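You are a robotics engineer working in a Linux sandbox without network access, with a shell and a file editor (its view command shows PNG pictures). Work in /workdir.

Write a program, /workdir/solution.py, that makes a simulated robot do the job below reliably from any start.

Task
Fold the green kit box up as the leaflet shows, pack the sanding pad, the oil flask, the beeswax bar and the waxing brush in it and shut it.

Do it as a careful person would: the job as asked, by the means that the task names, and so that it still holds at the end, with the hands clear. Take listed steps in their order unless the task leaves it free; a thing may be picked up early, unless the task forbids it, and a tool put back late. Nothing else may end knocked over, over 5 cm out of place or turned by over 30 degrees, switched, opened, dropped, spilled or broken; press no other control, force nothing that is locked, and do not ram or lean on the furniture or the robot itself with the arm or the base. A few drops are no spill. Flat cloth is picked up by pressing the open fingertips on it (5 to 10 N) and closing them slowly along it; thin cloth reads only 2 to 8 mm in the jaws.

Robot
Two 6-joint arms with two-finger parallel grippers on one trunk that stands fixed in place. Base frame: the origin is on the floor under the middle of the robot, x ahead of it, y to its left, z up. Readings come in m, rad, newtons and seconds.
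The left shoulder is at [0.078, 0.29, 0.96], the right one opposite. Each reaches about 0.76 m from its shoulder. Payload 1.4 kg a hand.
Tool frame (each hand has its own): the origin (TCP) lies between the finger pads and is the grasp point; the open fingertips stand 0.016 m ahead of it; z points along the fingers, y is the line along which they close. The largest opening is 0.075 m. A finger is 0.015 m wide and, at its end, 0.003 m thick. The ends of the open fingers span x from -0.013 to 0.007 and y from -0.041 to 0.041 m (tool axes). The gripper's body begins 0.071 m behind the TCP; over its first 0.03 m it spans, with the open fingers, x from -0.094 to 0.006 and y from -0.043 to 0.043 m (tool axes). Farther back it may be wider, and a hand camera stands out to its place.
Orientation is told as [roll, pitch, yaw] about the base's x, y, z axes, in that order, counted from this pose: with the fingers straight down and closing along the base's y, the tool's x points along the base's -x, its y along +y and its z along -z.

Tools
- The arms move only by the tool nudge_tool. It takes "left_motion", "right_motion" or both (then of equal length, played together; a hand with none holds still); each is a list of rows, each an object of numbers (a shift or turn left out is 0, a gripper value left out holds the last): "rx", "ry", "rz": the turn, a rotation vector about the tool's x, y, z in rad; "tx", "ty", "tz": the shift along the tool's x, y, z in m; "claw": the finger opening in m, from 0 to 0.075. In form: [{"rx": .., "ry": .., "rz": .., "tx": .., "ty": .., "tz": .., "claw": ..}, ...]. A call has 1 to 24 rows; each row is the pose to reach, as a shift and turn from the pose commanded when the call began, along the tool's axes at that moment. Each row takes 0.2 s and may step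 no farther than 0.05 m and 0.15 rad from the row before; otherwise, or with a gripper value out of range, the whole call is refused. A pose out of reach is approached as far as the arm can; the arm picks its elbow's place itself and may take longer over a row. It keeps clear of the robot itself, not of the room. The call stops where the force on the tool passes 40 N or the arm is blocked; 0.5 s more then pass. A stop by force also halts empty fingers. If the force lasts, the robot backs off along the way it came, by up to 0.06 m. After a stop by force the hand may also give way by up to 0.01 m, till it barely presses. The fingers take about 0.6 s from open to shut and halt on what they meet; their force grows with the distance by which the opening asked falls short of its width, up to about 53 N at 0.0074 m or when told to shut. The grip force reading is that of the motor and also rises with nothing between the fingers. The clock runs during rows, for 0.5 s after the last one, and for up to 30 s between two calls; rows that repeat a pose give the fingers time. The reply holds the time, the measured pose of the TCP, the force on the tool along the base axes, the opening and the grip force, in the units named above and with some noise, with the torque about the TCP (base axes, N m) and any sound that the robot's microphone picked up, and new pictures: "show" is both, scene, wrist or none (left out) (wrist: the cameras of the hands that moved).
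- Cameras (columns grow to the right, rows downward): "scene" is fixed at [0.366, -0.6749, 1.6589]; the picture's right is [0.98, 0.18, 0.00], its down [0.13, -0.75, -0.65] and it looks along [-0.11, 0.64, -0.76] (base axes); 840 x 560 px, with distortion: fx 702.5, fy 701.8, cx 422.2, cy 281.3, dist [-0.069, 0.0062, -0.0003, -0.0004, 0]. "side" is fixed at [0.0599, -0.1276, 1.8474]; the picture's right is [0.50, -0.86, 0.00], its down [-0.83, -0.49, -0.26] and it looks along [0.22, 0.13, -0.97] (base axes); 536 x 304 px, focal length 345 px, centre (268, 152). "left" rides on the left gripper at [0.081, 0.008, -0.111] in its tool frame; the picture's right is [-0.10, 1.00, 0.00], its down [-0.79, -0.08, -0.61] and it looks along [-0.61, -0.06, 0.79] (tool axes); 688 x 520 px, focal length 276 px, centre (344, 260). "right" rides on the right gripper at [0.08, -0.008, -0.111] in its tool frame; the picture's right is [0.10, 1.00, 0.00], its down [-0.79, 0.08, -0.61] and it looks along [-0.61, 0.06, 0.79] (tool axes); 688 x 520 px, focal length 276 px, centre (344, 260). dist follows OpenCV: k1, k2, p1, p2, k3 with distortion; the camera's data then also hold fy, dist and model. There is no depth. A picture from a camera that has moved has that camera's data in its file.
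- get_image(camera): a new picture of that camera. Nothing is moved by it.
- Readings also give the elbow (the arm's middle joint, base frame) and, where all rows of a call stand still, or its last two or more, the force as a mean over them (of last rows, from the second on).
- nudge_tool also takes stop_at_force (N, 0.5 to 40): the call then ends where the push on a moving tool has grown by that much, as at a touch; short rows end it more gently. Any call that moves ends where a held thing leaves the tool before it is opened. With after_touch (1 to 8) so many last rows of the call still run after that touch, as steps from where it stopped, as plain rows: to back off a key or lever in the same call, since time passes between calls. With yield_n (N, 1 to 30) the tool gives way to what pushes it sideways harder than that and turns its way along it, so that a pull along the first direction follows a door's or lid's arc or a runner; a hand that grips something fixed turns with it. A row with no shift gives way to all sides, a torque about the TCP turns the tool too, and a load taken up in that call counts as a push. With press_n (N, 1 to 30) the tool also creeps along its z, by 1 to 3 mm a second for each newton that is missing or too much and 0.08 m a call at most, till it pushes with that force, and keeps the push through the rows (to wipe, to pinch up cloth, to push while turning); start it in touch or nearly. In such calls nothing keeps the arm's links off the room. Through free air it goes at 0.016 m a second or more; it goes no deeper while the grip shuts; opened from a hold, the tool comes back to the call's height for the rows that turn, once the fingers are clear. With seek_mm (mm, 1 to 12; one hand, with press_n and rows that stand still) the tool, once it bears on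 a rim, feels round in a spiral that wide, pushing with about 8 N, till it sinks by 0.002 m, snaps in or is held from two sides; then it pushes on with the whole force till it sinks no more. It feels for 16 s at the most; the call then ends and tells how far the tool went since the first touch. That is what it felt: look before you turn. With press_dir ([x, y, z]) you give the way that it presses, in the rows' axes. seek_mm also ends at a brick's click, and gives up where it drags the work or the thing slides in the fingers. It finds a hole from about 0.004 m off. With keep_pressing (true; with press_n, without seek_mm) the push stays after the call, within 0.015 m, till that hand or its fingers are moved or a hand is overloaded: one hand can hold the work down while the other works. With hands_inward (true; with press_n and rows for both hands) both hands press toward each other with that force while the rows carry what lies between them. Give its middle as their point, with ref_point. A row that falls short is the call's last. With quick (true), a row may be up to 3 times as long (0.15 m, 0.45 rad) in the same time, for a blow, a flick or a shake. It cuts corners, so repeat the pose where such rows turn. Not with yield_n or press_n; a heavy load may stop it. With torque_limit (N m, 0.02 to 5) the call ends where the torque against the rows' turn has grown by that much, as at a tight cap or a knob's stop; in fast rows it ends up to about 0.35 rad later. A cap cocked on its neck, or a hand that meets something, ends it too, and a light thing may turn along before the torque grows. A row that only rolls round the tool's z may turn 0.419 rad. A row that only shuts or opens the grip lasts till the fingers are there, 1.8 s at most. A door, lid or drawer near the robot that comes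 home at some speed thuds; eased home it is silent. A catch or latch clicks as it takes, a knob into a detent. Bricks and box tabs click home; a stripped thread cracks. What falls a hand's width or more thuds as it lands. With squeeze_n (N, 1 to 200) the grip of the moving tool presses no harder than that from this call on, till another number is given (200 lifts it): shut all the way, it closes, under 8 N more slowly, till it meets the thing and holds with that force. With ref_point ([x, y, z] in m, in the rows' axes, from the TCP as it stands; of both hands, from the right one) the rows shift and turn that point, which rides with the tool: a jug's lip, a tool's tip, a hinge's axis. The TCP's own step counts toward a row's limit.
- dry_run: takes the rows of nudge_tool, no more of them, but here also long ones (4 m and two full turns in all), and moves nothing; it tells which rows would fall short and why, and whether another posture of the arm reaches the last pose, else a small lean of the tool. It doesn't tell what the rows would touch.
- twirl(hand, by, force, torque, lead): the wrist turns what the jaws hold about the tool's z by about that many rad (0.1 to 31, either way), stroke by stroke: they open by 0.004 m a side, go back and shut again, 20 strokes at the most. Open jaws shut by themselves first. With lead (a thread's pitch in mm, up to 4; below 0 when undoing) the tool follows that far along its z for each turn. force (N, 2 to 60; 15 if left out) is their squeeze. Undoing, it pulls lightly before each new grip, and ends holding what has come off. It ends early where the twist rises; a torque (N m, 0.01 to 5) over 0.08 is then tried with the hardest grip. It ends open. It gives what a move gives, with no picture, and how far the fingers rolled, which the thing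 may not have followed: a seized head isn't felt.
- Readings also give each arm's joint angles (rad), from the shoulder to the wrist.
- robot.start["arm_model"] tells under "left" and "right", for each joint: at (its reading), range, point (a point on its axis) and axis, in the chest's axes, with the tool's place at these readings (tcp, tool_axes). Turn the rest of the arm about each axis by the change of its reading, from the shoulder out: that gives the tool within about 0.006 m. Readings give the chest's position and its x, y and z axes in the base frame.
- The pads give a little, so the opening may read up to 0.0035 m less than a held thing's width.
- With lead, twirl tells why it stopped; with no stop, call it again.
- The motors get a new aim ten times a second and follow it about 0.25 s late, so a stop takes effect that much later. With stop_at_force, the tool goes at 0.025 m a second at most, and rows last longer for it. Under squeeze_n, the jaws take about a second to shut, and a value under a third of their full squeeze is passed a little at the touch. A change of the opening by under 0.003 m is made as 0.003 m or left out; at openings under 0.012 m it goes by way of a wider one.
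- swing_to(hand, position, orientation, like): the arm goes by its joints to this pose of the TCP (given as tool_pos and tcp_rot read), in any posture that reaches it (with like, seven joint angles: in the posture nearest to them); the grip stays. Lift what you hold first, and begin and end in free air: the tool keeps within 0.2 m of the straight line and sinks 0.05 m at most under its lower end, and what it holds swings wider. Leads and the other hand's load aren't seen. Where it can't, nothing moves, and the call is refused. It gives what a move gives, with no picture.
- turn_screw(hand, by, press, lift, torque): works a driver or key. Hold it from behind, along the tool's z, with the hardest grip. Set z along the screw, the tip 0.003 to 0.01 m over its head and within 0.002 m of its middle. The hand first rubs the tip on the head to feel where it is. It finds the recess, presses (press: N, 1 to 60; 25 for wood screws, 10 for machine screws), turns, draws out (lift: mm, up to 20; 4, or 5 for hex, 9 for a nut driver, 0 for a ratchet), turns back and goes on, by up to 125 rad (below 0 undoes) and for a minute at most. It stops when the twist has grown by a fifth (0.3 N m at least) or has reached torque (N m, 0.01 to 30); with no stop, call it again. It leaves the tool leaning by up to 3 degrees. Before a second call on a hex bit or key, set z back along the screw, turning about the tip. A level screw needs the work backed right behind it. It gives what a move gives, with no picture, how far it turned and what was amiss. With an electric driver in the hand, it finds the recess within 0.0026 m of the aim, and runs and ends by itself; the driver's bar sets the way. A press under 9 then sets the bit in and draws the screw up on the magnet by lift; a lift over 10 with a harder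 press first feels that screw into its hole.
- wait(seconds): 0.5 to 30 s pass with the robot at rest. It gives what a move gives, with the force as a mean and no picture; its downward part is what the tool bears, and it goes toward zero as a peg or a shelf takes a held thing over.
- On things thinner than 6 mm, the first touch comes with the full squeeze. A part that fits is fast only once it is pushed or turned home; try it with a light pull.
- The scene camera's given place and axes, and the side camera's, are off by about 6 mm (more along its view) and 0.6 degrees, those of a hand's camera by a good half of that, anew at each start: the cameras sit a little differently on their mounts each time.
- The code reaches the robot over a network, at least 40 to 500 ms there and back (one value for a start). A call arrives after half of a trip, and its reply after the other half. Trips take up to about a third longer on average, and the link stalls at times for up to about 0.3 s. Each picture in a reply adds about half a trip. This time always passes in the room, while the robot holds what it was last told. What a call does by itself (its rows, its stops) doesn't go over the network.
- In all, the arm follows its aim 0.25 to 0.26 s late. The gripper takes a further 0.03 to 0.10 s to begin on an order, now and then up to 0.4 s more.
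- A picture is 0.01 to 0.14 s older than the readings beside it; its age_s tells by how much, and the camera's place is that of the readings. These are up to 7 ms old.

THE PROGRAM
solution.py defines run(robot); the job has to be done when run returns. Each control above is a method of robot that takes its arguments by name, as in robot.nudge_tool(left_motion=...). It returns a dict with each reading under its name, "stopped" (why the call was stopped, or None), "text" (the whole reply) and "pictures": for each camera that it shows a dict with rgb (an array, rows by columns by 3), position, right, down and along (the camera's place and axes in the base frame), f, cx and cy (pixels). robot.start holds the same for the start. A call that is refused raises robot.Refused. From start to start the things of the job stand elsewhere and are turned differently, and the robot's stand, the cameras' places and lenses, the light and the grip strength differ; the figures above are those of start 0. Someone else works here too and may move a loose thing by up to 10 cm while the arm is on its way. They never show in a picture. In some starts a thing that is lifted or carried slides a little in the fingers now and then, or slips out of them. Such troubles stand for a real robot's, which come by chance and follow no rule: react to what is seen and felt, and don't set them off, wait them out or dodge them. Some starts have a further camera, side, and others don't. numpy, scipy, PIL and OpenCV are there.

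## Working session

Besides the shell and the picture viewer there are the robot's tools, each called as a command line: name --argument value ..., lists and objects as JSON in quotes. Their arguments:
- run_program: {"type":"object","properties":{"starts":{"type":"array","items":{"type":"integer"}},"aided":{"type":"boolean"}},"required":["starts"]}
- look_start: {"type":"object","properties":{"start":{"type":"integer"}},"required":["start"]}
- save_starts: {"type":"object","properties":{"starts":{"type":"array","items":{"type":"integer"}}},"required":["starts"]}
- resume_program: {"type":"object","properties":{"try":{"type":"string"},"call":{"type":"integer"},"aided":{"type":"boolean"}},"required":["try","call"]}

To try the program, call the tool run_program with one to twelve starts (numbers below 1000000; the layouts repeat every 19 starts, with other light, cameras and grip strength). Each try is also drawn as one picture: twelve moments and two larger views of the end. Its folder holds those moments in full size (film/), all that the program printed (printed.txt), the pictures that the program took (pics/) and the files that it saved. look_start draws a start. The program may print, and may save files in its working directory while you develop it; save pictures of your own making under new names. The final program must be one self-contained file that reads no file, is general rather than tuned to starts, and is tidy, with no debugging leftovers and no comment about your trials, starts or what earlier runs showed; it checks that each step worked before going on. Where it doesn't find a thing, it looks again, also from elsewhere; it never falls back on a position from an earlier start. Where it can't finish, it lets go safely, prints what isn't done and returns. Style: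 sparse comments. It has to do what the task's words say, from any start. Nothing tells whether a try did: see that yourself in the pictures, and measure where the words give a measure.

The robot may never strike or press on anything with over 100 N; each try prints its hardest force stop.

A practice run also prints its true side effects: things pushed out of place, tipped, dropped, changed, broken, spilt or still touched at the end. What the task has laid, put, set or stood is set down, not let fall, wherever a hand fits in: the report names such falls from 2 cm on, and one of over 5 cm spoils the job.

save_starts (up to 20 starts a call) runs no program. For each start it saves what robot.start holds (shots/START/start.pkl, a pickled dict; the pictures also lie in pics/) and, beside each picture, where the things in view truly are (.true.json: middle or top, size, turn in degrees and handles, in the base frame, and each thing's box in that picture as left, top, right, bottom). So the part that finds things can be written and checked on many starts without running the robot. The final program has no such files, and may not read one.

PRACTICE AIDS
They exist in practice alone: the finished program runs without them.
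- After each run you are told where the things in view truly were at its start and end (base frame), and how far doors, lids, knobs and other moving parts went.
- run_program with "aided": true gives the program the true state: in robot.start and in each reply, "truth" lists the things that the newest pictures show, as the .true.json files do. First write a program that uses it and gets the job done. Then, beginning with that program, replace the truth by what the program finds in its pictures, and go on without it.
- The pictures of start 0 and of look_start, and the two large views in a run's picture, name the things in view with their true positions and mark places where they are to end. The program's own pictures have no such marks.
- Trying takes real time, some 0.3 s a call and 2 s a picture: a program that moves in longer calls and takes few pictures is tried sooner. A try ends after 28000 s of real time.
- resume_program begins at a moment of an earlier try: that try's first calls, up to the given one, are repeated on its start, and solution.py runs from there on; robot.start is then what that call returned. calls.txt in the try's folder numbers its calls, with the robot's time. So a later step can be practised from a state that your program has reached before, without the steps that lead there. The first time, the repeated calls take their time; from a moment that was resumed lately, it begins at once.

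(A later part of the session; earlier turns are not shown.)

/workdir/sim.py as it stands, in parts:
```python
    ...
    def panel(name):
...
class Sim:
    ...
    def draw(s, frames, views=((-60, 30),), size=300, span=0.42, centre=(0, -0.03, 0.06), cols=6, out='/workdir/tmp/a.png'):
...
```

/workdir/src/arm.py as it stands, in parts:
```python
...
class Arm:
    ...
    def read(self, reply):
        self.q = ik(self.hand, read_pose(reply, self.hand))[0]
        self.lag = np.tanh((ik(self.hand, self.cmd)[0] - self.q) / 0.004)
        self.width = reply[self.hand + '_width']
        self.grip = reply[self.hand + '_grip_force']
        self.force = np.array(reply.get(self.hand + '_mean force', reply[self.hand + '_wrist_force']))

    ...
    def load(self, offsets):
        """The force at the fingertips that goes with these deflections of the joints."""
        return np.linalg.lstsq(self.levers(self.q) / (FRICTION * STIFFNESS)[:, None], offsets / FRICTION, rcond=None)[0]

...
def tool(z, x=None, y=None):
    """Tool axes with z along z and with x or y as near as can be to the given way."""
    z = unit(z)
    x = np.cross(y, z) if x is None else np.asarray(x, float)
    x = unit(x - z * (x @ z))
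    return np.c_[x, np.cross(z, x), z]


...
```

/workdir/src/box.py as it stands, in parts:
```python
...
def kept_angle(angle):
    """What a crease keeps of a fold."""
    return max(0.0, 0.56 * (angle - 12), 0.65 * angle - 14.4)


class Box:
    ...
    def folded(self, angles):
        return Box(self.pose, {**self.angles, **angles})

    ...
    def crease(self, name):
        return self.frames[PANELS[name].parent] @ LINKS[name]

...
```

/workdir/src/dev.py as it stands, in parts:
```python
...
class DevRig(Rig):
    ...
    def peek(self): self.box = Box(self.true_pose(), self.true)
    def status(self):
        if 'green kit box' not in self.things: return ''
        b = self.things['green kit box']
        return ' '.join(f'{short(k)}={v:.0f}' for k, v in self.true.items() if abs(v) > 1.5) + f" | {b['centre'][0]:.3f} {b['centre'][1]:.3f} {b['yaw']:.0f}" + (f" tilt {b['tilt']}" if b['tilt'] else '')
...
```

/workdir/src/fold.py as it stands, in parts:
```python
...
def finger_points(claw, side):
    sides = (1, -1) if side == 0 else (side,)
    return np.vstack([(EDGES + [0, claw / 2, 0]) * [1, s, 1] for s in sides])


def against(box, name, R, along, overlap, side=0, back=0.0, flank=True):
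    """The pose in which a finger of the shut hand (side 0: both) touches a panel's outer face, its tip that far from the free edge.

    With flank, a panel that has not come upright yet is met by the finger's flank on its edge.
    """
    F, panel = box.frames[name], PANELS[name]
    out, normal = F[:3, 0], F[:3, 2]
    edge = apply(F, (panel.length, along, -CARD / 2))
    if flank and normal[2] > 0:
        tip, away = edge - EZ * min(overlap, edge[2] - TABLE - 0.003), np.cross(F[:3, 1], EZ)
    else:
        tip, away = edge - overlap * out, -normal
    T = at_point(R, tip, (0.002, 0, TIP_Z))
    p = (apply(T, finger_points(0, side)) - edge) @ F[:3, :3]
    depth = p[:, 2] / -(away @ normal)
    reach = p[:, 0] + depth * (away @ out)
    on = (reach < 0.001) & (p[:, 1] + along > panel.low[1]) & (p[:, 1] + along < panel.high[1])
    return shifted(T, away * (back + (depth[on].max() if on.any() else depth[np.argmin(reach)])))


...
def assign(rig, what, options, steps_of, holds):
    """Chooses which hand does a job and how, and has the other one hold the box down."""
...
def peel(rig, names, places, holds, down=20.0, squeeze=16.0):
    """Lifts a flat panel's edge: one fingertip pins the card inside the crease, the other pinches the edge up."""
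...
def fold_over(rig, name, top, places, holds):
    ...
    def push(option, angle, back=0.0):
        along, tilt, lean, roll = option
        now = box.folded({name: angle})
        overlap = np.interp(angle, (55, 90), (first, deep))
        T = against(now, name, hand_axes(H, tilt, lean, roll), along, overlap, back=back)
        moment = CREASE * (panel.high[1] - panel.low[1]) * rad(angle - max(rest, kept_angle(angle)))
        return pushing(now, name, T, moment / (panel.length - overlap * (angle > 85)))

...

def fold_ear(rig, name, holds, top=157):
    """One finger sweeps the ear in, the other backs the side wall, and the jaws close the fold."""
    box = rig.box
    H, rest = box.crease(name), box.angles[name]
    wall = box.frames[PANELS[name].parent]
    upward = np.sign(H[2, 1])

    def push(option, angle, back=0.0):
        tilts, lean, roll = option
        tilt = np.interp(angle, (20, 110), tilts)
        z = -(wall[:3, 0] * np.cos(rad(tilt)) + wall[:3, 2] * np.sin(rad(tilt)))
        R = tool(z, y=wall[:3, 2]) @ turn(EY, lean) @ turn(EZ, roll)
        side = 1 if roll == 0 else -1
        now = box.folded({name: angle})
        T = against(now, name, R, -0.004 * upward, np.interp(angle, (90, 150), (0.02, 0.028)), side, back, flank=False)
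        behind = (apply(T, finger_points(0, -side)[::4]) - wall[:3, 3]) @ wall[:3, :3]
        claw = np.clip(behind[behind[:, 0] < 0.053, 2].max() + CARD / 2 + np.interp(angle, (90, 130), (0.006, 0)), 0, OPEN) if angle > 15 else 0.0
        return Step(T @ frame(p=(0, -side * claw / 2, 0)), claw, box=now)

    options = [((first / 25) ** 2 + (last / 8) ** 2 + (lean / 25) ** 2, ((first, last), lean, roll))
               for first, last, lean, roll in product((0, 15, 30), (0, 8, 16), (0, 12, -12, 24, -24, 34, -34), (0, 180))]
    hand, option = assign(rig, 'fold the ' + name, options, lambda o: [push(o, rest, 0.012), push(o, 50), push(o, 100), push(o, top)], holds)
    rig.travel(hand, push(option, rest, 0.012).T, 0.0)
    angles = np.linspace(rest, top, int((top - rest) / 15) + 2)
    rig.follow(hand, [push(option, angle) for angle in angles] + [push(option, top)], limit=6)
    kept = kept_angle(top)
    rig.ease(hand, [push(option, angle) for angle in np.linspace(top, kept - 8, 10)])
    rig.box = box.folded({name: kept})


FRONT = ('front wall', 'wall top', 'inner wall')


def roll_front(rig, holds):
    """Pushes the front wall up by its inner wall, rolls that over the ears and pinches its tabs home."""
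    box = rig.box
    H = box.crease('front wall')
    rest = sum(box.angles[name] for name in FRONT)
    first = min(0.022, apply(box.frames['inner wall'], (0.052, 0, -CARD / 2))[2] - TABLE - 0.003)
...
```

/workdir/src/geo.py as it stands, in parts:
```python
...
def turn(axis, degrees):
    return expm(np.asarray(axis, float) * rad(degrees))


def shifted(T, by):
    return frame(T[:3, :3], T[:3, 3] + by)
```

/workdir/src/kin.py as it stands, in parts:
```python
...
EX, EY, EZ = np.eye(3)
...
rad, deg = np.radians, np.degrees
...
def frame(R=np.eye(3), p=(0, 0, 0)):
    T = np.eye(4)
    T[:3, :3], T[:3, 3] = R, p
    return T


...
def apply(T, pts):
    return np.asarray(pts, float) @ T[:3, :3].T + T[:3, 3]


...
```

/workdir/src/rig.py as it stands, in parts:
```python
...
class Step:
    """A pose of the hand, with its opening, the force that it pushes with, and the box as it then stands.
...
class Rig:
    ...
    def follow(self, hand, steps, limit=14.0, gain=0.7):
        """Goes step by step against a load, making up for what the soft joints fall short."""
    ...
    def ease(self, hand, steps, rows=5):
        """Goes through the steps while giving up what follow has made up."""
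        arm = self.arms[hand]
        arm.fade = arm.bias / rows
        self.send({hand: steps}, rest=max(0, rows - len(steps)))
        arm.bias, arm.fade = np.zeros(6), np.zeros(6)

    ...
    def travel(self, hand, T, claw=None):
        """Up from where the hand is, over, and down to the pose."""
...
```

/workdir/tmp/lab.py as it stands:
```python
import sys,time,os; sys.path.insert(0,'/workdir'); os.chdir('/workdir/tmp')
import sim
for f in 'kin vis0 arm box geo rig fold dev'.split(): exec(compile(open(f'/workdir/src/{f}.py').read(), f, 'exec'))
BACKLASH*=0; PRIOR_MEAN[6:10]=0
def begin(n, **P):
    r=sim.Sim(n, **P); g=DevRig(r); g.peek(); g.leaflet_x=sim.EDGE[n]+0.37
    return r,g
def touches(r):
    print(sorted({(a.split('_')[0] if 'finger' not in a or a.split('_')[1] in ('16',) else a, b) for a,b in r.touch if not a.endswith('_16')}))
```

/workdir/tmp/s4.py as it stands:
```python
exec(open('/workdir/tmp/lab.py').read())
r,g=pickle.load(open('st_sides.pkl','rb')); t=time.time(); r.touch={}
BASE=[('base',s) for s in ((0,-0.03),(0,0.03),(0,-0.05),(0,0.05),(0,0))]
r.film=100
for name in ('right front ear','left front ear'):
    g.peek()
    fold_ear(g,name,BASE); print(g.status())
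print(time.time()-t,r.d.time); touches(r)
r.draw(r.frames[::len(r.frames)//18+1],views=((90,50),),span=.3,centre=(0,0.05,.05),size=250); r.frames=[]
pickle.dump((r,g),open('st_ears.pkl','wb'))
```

```bash
cd /workdir && python3 - <<'EOF'
s=open('src/fold.py').read()
s=s.replace('''    return shifted(T, away * (back + (depth[on].max() if on.any() else depth[np.argmin(reach)])))
''','''    first = np.argmax(np.where(on, depth, -1 - reach))
    return shifted(T, away * (back + depth[first])), (panel.length + reach[first], along + p[first, 1])
''').replace('''its tip that far from the free edge.

    With flank''','''its tip that far from the free edge,
    and the place on the panel where it touches. With flank''')
s=s.replace("T = against(","T, _ = against(")
a=s.index("def fold_ear("); b=s.index("FRONT = (")
s=s[:a]+'''def fold_ear(rig, name, holds, top=157):
    """One finger sweeps the ear in, the other backs the side wall, and the jaws close the fold."""
    box = rig.box
    H, rest = box.crease(name), box.angles[name]
    wall = box.frames[PANELS[name].parent]
    upward = np.sign(H[2, 1])

    def touch(option, angle, back=0.0):
        tilts, lean, side = option
        tilt = rad(np.interp(angle, (20, 110), tilts))
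        R = tool(-wall[:3, 0] * np.cos(tilt) - wall[:3, 2] * np.sin(tilt), y=side * wall[:3, 2]) @ turn(EY, lean)
        overlap = np.interp(angle, (80, 150), (0.016, 0.026))
        return against(box.folded({name: angle}), name, R, -0.009 * upward, overlap, side, back, flank=False)

    def push(option, angle, back=0.0):
        T, side = touch(option, angle, back)[0], option[2]
        behind = (apply(T, finger_points(0, -side)[::4]) - wall[:3, 3]) @ wall[:3, :3]
        claw = np.clip(behind[behind[:, 0] < 0.053, 2].max() + CARD / 2 + np.interp(angle, (90, 130), (0.006, 0)), 0, OPEN) if angle > 15 else 0.0
        return Step(T @ frame(p=(0, -side * claw / 2, 0)), claw, box=box.folded({name: angle}))

    def tipping(option, angle):
        """A touch high up and near the crease would tip the side wall instead of turning the ear."""
        out, along = touch(option, angle)[1]
        return (0.027 + upward * along) / max(out, 0.005) * np.cos(rad(angle))

    options = [((first / 25) ** 2 + (last / 8) ** 2 + (lean / 25) ** 2 + sum((tipping(option, angle) / 0.9) ** 4 for angle in (25, 50)), option)
               for first, last, lean, side in product((-10, 0, 15, 30), (0, 8, 16), (0, 12, -12, 24, -24, 34, -34), (1, -1))
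               for option in [((first, last), lean, side)]]
    hand, option = assign(rig, 'fold the ' + name, options, lambda o: [push(o, rest, 0.012), push(o, 50), push(o, 100), push(o, top)], holds)
    rig.travel(hand, push(option, rest, 0.012).T, 0.0)
    angles = np.linspace(rest, top, int((top - rest) / 15) + 2)
    rig.follow(hand, [push(option, angle) for angle in angles] + [push(option, top)], limit=6)
    kept = kept_angle(top)
    rig.ease(hand, [push(option, angle) for angle in np.linspace(top, kept - 8, 10)])
    rig.box = box.folded({name: kept})


'''+s[b:]
open('src/fold.py','w').write(s)
EOF
python3 tmp/s4.py
cat > tmp/s5.py <<'EOF'
exec(open('/workdir/tmp/lab.py').read())
r,g=pickle.load(open('st_ears.pkl','rb')); t=time.time(); r.touch={}
BASE=[('base',s) for s in ((0,-0.03),(0,0.03),(0,-0.05),(0,0.05),(0,0))]
g.peek()
print(peel(g,['wall top','inner wall'],[0,0.012,-0.012],BASE), g.status()); g.peek()
r.film=50
roll_front(g,BASE); print(g.status())
print(time.time()-t,r.d.time); touches(r)
r.draw(r.frames[8:][::len(r.frames)//24+1],views=((0,10),),span=.28,centre=(0,0.08,.08),size=250); r.frames=[]
pickle.dump((r,g),open('st_tray.pkl','wb'))
EOF
python3 tmp/s5.py
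```

```text
l fold the right front ear (((-10, 0), 12, -1), ('base', (0, -0.03), -118, 38, 180)) cost 0.5 reach 0.0 {}
   l  err [-0.  -0.7  0.3] load [ 0.1  0.1 -0.4] w -2/0 g 45 ls=77 rs=78 | 0.439 0.066 166
   l rfe:14 err [-2.3 -0.7 -0.8] load [ 0.5  0.  -0.4] w -2/0 g 45 ls=77 rs=79 rfe=9 | 0.439 0.066 166
   l rfe:29 err [-2.2  0.6 -1.1] load [ 0.9 -0.3 -0.6] w 24/24 g 0 ls=77 rs=82 rfe=23 | 0.439 0.066 166
   l rfe:43 err [-2.2  1.7 -1.9] load [ 1.  -0.7 -0.3] w 33/33 g 0 ls=77 rs=83 rfe=36 | 0.439 0.066 166
   l rfe:57 err [-1.6  2.4 -2. ] load [ 1.1 -1.1  0.1] w 41/41 g 0 ls=77 rs=82 rfe=51 | 0.439 0.066 166
   l rfe:71 err [-0.9  2.5 -1.6] load [ 1.1 -1.5  0.3] w 47/47 g 0 ls=77 rs=81 rfe=67 | 0.439 0.066 166
   l rfe:86 err [-0.2  2.6 -1.1] load [ 1.  -2.   0.3] w 50/50 g 0 ls=77 rs=80 rfe=82 | 0.439 0.066 166
   l rfe:100 err [ 1.   3.1 -0.6] load [ 0.9 -2.6  0.3] w 48/48 g 0 ls=77 rs=79 rfe=96 | 0.439 0.066 166
   l rfe:114 err [ 2.5  4.6 -0.7] load [ 0.3 -3.2  1.5] w 42/42 g 0 ls=77 rs=79 rfe=107 | 0.439 0.066 166
   l rfe:128 err [ 0.1  4.8 -2. ] load [ 0.8 -4.4 -0. ] w 34/34 g 0 ls=77 rs=85 rfe=125 | 0.439 0.066 166
   l rfe:143 err [ 1.9  6.6 -0.1] load [ 0.9 -6.  -0.8] w 26/26 g 0 ls=77 rs=82 rfe=136 | 0.439 0.066 166
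   l rfe:157 err [ 2.3  9.8 -0. ] load [ 1.8 -8.8 -3.9] w 18/18 g 2 ls=77 rs=83 rfe=149 | 0.439 0.066 166
   l rfe:157 err [ 2.3  8.1 -0.3] load [ 1.2 -7.8 -2.6] w 18/18 g 2 ls=77 rs=83 rfe=150 | 0.439 0.066 166
ls=77 rs=78 rfe=83 | 0.439 0.065 166
l fold the left front ear (((30, 16), 12, 1), None) cost 3.4 reach 0.2 {}
   l  err [1.4 0.4 2.1] load [-0.  -0.1 -0.3] w -2/0 g 45 ls=77 rs=78 rfe=83 | 0.439 0.065 166
   l lfe:14 err [1.1 0.3 0.7] load [-0.1 -0.1 -0.5] w -2/0 g 45 ls=78 lfe=4 rs=78 rfe=83 | 0.439 0.065 166
   l lfe:29 err [1.3 0.7 1.3] load [-0.3 -0.2 -1. ] w 26/26 g 0 ls=82 lfe=16 rs=78 rfe=83 | 0.439 0.066 166
   l lfe:43 err [ 1.7  1.6 -1.7] load [-0.9 -0.3  0.4] w 43/43 g 0 ls=83 lfe=35 rs=78 rfe=83 | 0.439 0.066 166
   l lfe:57 err [ 1.1  1.9 -2.1] load [-1.2 -0.4  1.1] w 54/54 g 0 ls=81 lfe=53 rs=78 rfe=83 | 0.439 0.066 166
   l lfe:71 err [0.7 2.5 0.6] load [-1.1 -0.7  1.1] w 61/61 g 0 ls=78 lfe=68 rs=78 rfe=83 | 0.439 0.066 166
   l lfe:86 err [-0.1  5.  -0.4] load [-0.7 -1.5  0.4] w 62/63 g 0 ls=79 lfe=80 rs=78 rfe=83 | 0.439 0.066 166
   l lfe:100 err [-1.4  3.5 -0.4] load [-0.4 -2.   0.1] w 59/59 g 0 ls=79 lfe=96 rs=78 rfe=83 | 0.439 0.066 166
   l lfe:114 err [-1.8  3.2 -0.7] load [-0.1 -2.4 -0.3] w 52/52 g 0 ls=79 lfe=110 rs=78 rfe=83 | 0.439 0.066 166
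   l lfe:128 err [-1.5  3.5  0.3] load [ 0.3 -3.  -1. ] w 44/44 g 0 ls=80 lfe=125 rs=78 rfe=83 | 0.439 0.066 166
   l lfe:143 err [-1.7  4.7  2.4] load [ 1.  -3.9 -2.3] w 36/36 g 0 ls=80 lfe=137 rs=78 rfe=83 | 0.439 0.066 166
   l lfe:157 err [-3.2  2.4  2.8] load [ 1.9 -4.3 -3.2] w 27/27 g 1 ls=79 lfe=152 rs=78 rfe=83 | 0.439 0.066 166
   l lfe:157 err [ 0.1 -1.6  1.3] load [ 1.6 -3.9 -2.7] w 27/27 g 1 ls=76 lfe=158 rs=78 rfe=83 | 0.439 0.066 166
ls=77 lfe=87 rs=78 rfe=83 | 0.439 0.066 166
14.364180326461792 156.60000000001963
[('left finger_-13', 'left front ear'), ('left finger_-13', 'left side'), ('left finger_-13', 'right front ear')]
l lift the inner wall ((0.012, 15, 0, 0, 43), None) cost -1.6 reach 0.0 {'box': -2, 'arm': -3}
   l  err [-0.5  1.4 -0.5] load [ 0.  -0.2  0. ] w 75/-1 g 0 ls=77 lfe=87 rs=78 rfe=83 | 0.439 0.066 166
   l  err [-0.4  0.9 -0.5] load [ 0.  -0.2  0.1] w 75/-1 g 0 ls=77 lfe=87 rs=78 rfe=83 | 0.439 0.066 166
   l wt:12 iw:12 err [ 0.4  6.4 -0.6] load [ -0.4   0.2 -15.9] w 57/-1 g 16 wt=11 iw=12 ls=77 lfe=87 rs=78 rfe=83 | 0.440 0.069 166
   l wt:21 iw:21 err [ 0.2 12.4 -2.9] load [ -1.8  -3.1 -14.1] w 49/-1 g 16 wt=7 iw=32 ls=77 lfe=87 rs=78 rfe=83 | 0.440 0.070 166
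False iw=10 ls=77 lfe=87 rs=78 rfe=83 | 0.439 0.069 166
l fold the front wall ((0, -15, 0, 0), None) cost -3.0 reach 0.0 {'box': -1}
   l  err [-0.4  1.9 -0.1] load [-0.  -0.3 -0.5] w -2/-1 g 45 iw=10 ls=77 lfe=87 rs=78 rfe=83 | 0.439 0.069 166
   l  err [-0.2  0.8 -0.1] load [-0.  -0.3 -0.5] w -2/-1 g 45 iw=10 ls=77 lfe=87 rs=78 rfe=83 | 0.439 0.069 166
   l wt:5 iw:5 err [-1.1  2.9 -0.5] load [ 0.2 -0.9 -0.3] w -2/0 g 45 iw=11 ls=77 lfe=87 rs=78 rfe=83 | 0.439 0.069 166
   l fw:8 wt:6 iw:6 err [-1.   0.9  1.9] load [ 0.4 -1.3 -0.3] w -2/0 g 45 fw=6 wt=5 iw=15 ls=77 lfe=87 rs=78 rfe=83 | 0.439 0.069 166
   l fw:16 wt:7 iw:7 err [-1.  -0.9  0.4] load [ 0.3 -0.9  0.2] w -2/0 g 45 fw=12 wt=8 iw=17 ls=77 lfe=87 rs=78 rfe=83 | 0.439 0.069 166
   l fw:24 wt:8 iw:8 err [-0.9 -2.1 -0.2] load [ 0.2 -0.8  0.3] w -2/0 g 45 fw=18 wt=10 iw=19 ls=77 lfe=87 rs=78 rfe=83 | 0.439 0.069 166
   l fw:30 wt:10 err [-0.9 -2.3 -1.8] load [ 0.1 -0.7  0.9] w -2/0 g 45 fw=24 wt=11 iw=20 ls=77 lfe=87 rs=78 rfe=83 | 0.439 0.069 166
   l fw:35 wt:12 iw:12 err [-0.9 -0.8 -0.5] load [ 0.2 -1.   0.1] w -2/0 g 45 fw=29 wt=13 iw=22 ls=77 lfe=87 rs=78 rfe=83 | 0.439 0.069 166
   l fw:40 wt:15 iw:15 err [-0.9  1.2  1.6] load [ 0.2 -1.5 -1. ] w -2/0 g 45 fw=32 wt=18 iw=25 ls=77 lfe=87 rs=78 rfe=83 | 0.439 0.069 166
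   l fw:46 wt:17 iw:17 err [-0.8  3.2  3.5] load [ 0.3 -2.2 -1.7] w -2/0 g 45 fw=34 wt=24 iw=28 ls=77 lfe=87 rs=78 rfe=83 | 0.439 0.069 166
   l fw:51 wt:19 iw:19 err [-0.8  3.5  5.2] load [ 0.3 -2.4 -2.2] w -2/0 g 45 fw=35 wt=31 iw=31 ls=77 lfe=87 rs=78 rfe=83 | 0.439 0.069 166
   l fw:57 wt:21 iw:21 err [-0.8  2.   2.2] load [ 0.5 -2.6 -2.2] w -2/0 g 45 fw=38 wt=37 iw=34 ls=77 lfe=87 rs=78 rfe=83 | 0.439 0.069 166
   l fw:62 wt:24 iw:24 err [-0.8  0.8  0.4] load [ 0.6 -2.7 -2. ] w -2/0 g 45 fw=43 wt=41 iw=37 ls=77 lfe=87 rs=78 rfe=83 | 0.439 0.069 166
   l fw:68 wt:26 iw:26 err [-0.8  0.  -0.1] load [ 0.6 -2.7 -1.9] w -2/0 g 45 fw=49 wt=43 iw=38 ls=77 lfe=87 rs=78 rfe=83 | 0.439 0.069 166
   l fw:73 wt:28 iw:28 err [-0.7 -0.1  0.2] load [ 0.6 -2.7 -2. ] w -2/0 g 45 fw=55 wt=45 iw=38 ls=77 lfe=87 rs=78 rfe=83 | 0.439 0.069 166
   l fw:79 wt:30 iw:30 err [-0.7 -0.2  1.4] load [ 0.7 -2.7 -2.5] w -2/0 g 45 fw=62 wt=45 iw=38 ls=77 lfe=87 rs=78 rfe=83 | 0.439 0.069 166
   l fw:84 wt:33 iw:33 err [-0.7 -0.6 -0. ] load [ 0.7 -2.6 -2.4] w -2/0 g 45 fw=67 wt=48 iw=40 ls=77 lfe=87 rs=78 rfe=83 | 0.439 0.069 166
   l fw:90 wt:35 iw:35 err [-0.7 -0.8  1.1] load [ 0.8 -2.6 -3.9] w 47/47 g 0 fw=72 wt=49 iw=41 ls=78 lfe=86 rs=79 rfe=85 | 0.440 0.069 166
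   l fw:90 wt:40 iw:40 err [-0.5 -0.1  6.6] load [ 1.4 -3.2 -5.7] w 50/50 g 0 fw=74 wt=49 iw=41 ls=78 lfe=89 rs=78 rfe=87 | 0.440 0.069 166
   l fw:90 wt:45 iw:45 err [-0.5  3.7 12.9] load [ 2.5 -4.9 -9.8] w 50/49 g 3 fw=73 wt=50 iw=39 ls=78 lfe=87 rs=78 rfe=85 | 0.440 0.069 166
   l fw:90 wt:50 iw:50 err [-0.2  6.5 19.3] load [  3.8  -7.4 -15.2] w 48/47 g 2 fw=73 wt=52 iw=36 ls=78 lfe=88 rs=78 rfe=85 | 0.440 0.069 166
   l fw:90 wt:55 iw:55 err [ 0.  -5.2 25.7] load [  4.9  -7.1 -19.5] w 43/43 g 0 fw=89 wt=44 iw=27 ls=79 lfe=100 rs=80 rfe=98 | 0.440 0.069 166
   l fw:90 wt:60 iw:60 err [ 0.2 -5.7 28.2] load [  4.6  -5.5 -23. ] w 40/39 g 1 fw=92 wt=43 iw=29 ls=80 lfe=101 rs=80 rfe=100 | 0.440 0.069 166
   l fw:90 wt:65 iw:65 err [ 0.4 -3.2 30.5] load [  4.6  -4.1 -23.9] w 37/36 g 2 fw=89 wt=47 iw=33 ls=80 lfe=98 rs=81 rfe=96 | 0.440 0.069 166
   l fw:90 wt:70 iw:70 err [ 0.7  3.6 32.2] load [  4.5  -3.9 -25.3] w 33/32 g 4 fw=81 wt=54 iw=39 ls=82 lfe=88 rs=82 rfe=88 | 0.440 0.069 166
   l fw:90 wt:75 iw:75 err [ 1.   3.2 34.9] load [  4.5  -3.3 -26.5] w 29/28 g 6 fw=81 wt=55 iw=42 ls=82 lfe=88 rs=82 rfe=88 | 0.440 0.069 166
   l fw:90 wt:80 iw:80 err [ 1.2  2.6 37.2] load [  4.5  -2.4 -27.4] w 23/22 g 7 fw=81 wt=60 iw=40 ls=83 lfe=88 rs=84 rfe=88 | 0.440 0.069 166
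   l fw:90 wt:85 iw:85 err [ 1.4  1.4 39.9] load [  4.6  -1.8 -28.4] w 17/16 g 7 fw=81 wt=64 iw=36 ls=84 lfe=88 rs=84 rfe=88 | 0.441 0.069 166
   l fw:90 wt:90 iw:90 err [ 2.1  2.6 41.9] load [  4.8  -1.9 -29.4] w -2/10 g 40 fw=79 wt=67 iw=34 ls=85 lfe=88 rs=85 rfe=88 | 0.441 0.069 166
fw=85 wt=69 iw=40 ls=86 lfe=89 rs=86 rfe=89 | 0.441 0.069 166
14.419410705566406 206.20000000025647
[('left finger_-36', 'left front ear')]
```

View /workdir/tmp/a.png

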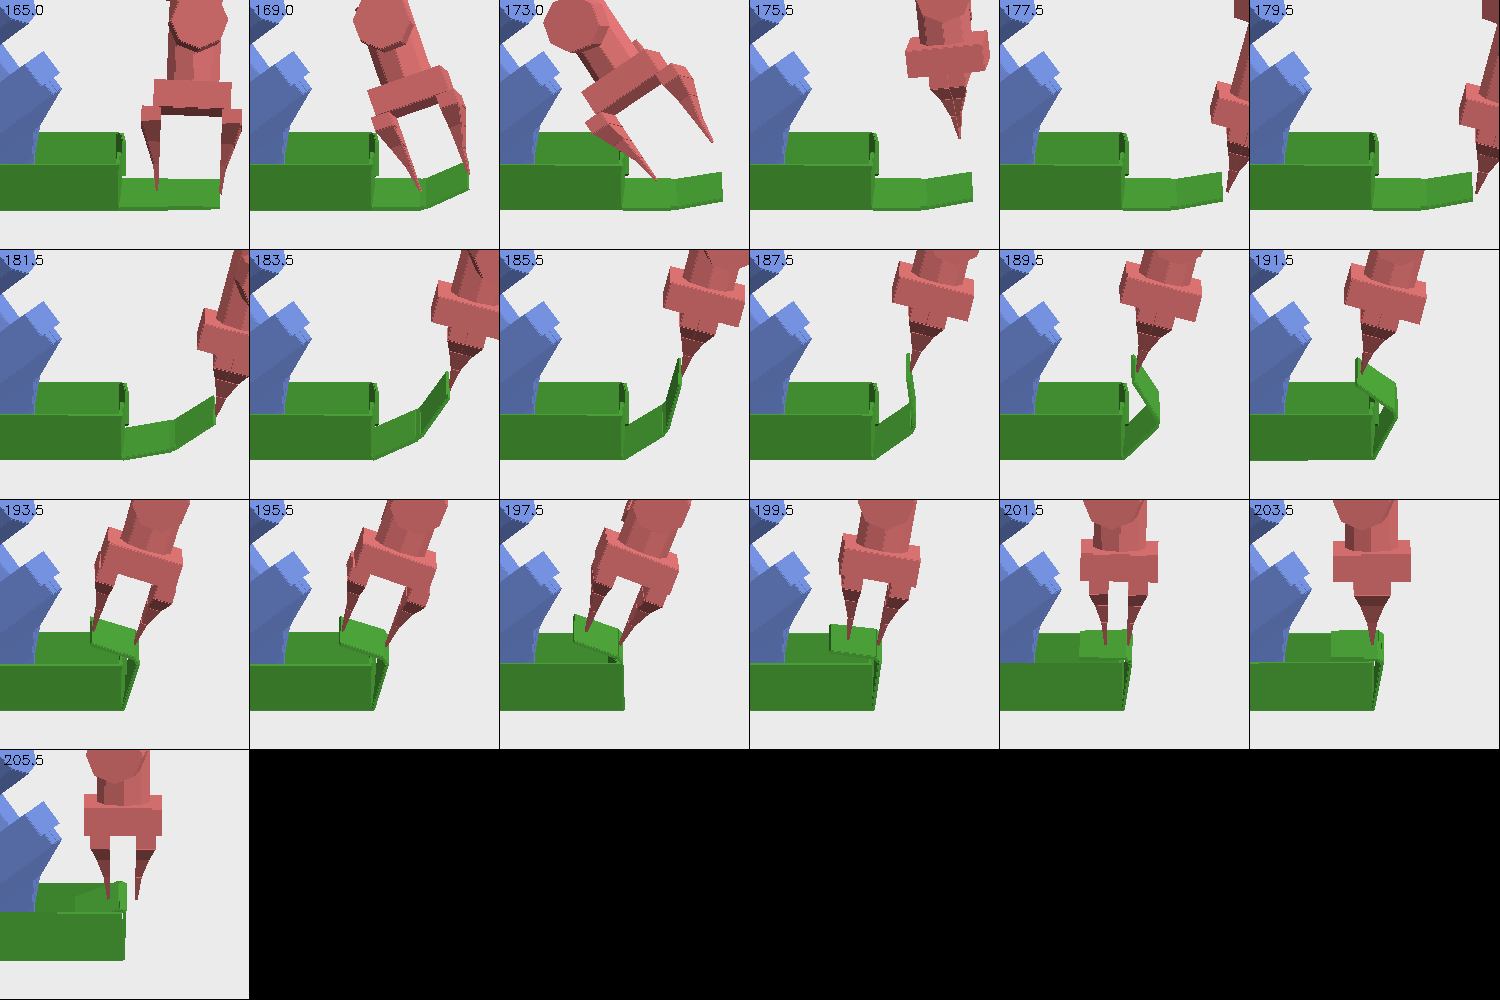

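```bash
cd /workdir; ls; wc -l src/*.py sim.py tmp/*.py; cat mk.sh res.sh
```

```text
__pycache__
mk.sh
old
pics
res.sh
runs
sheet.py
shots
sim.py
solution.py
src
start0
tmp
  121 src/arm.py
   78 src/box.py
    2 src/caldata.py
   59 src/dev.py
  260 src/fold.py
   58 src/geo.py
   98 src/kin.py
   40 src/ops0.py
  184 src/rig.py
  102 src/rig2.py
   70 src/vis0.py
  179 sim.py
   22 tmp/avg.py
   34 tmp/cal.py
   30 tmp/err.py
   39 tmp/fake.py
   18 tmp/geo.py
   18 tmp/hand.py
    9 tmp/lab.py
   30 tmp/offcal.py
    5 tmp/rect.py
   10 tmp/s1.py
   12 tmp/s2.py
   22 tmp/s3.py
   10 tmp/s4.py
   10 tmp/s5.py
   17 tmp/t.py
   20 tmp/tips.py
   16 tmp/top.py
 1573 total
#!/bin/bash
cd /workdir; for f in "$@"; do cat src/$f.py; done > solution.py; python3 -m py_compile solution.py
#!/bin/bash
# res.sh RUN MARK files... : build with a saved state
f=$(ls /workdir/runs/$1*/ck_$2_*.txt); echo $f; shift 2
cd /workdir; ./mk.sh "$@"; echo "STATE = '$(cat $f)'" >> solution.py
```

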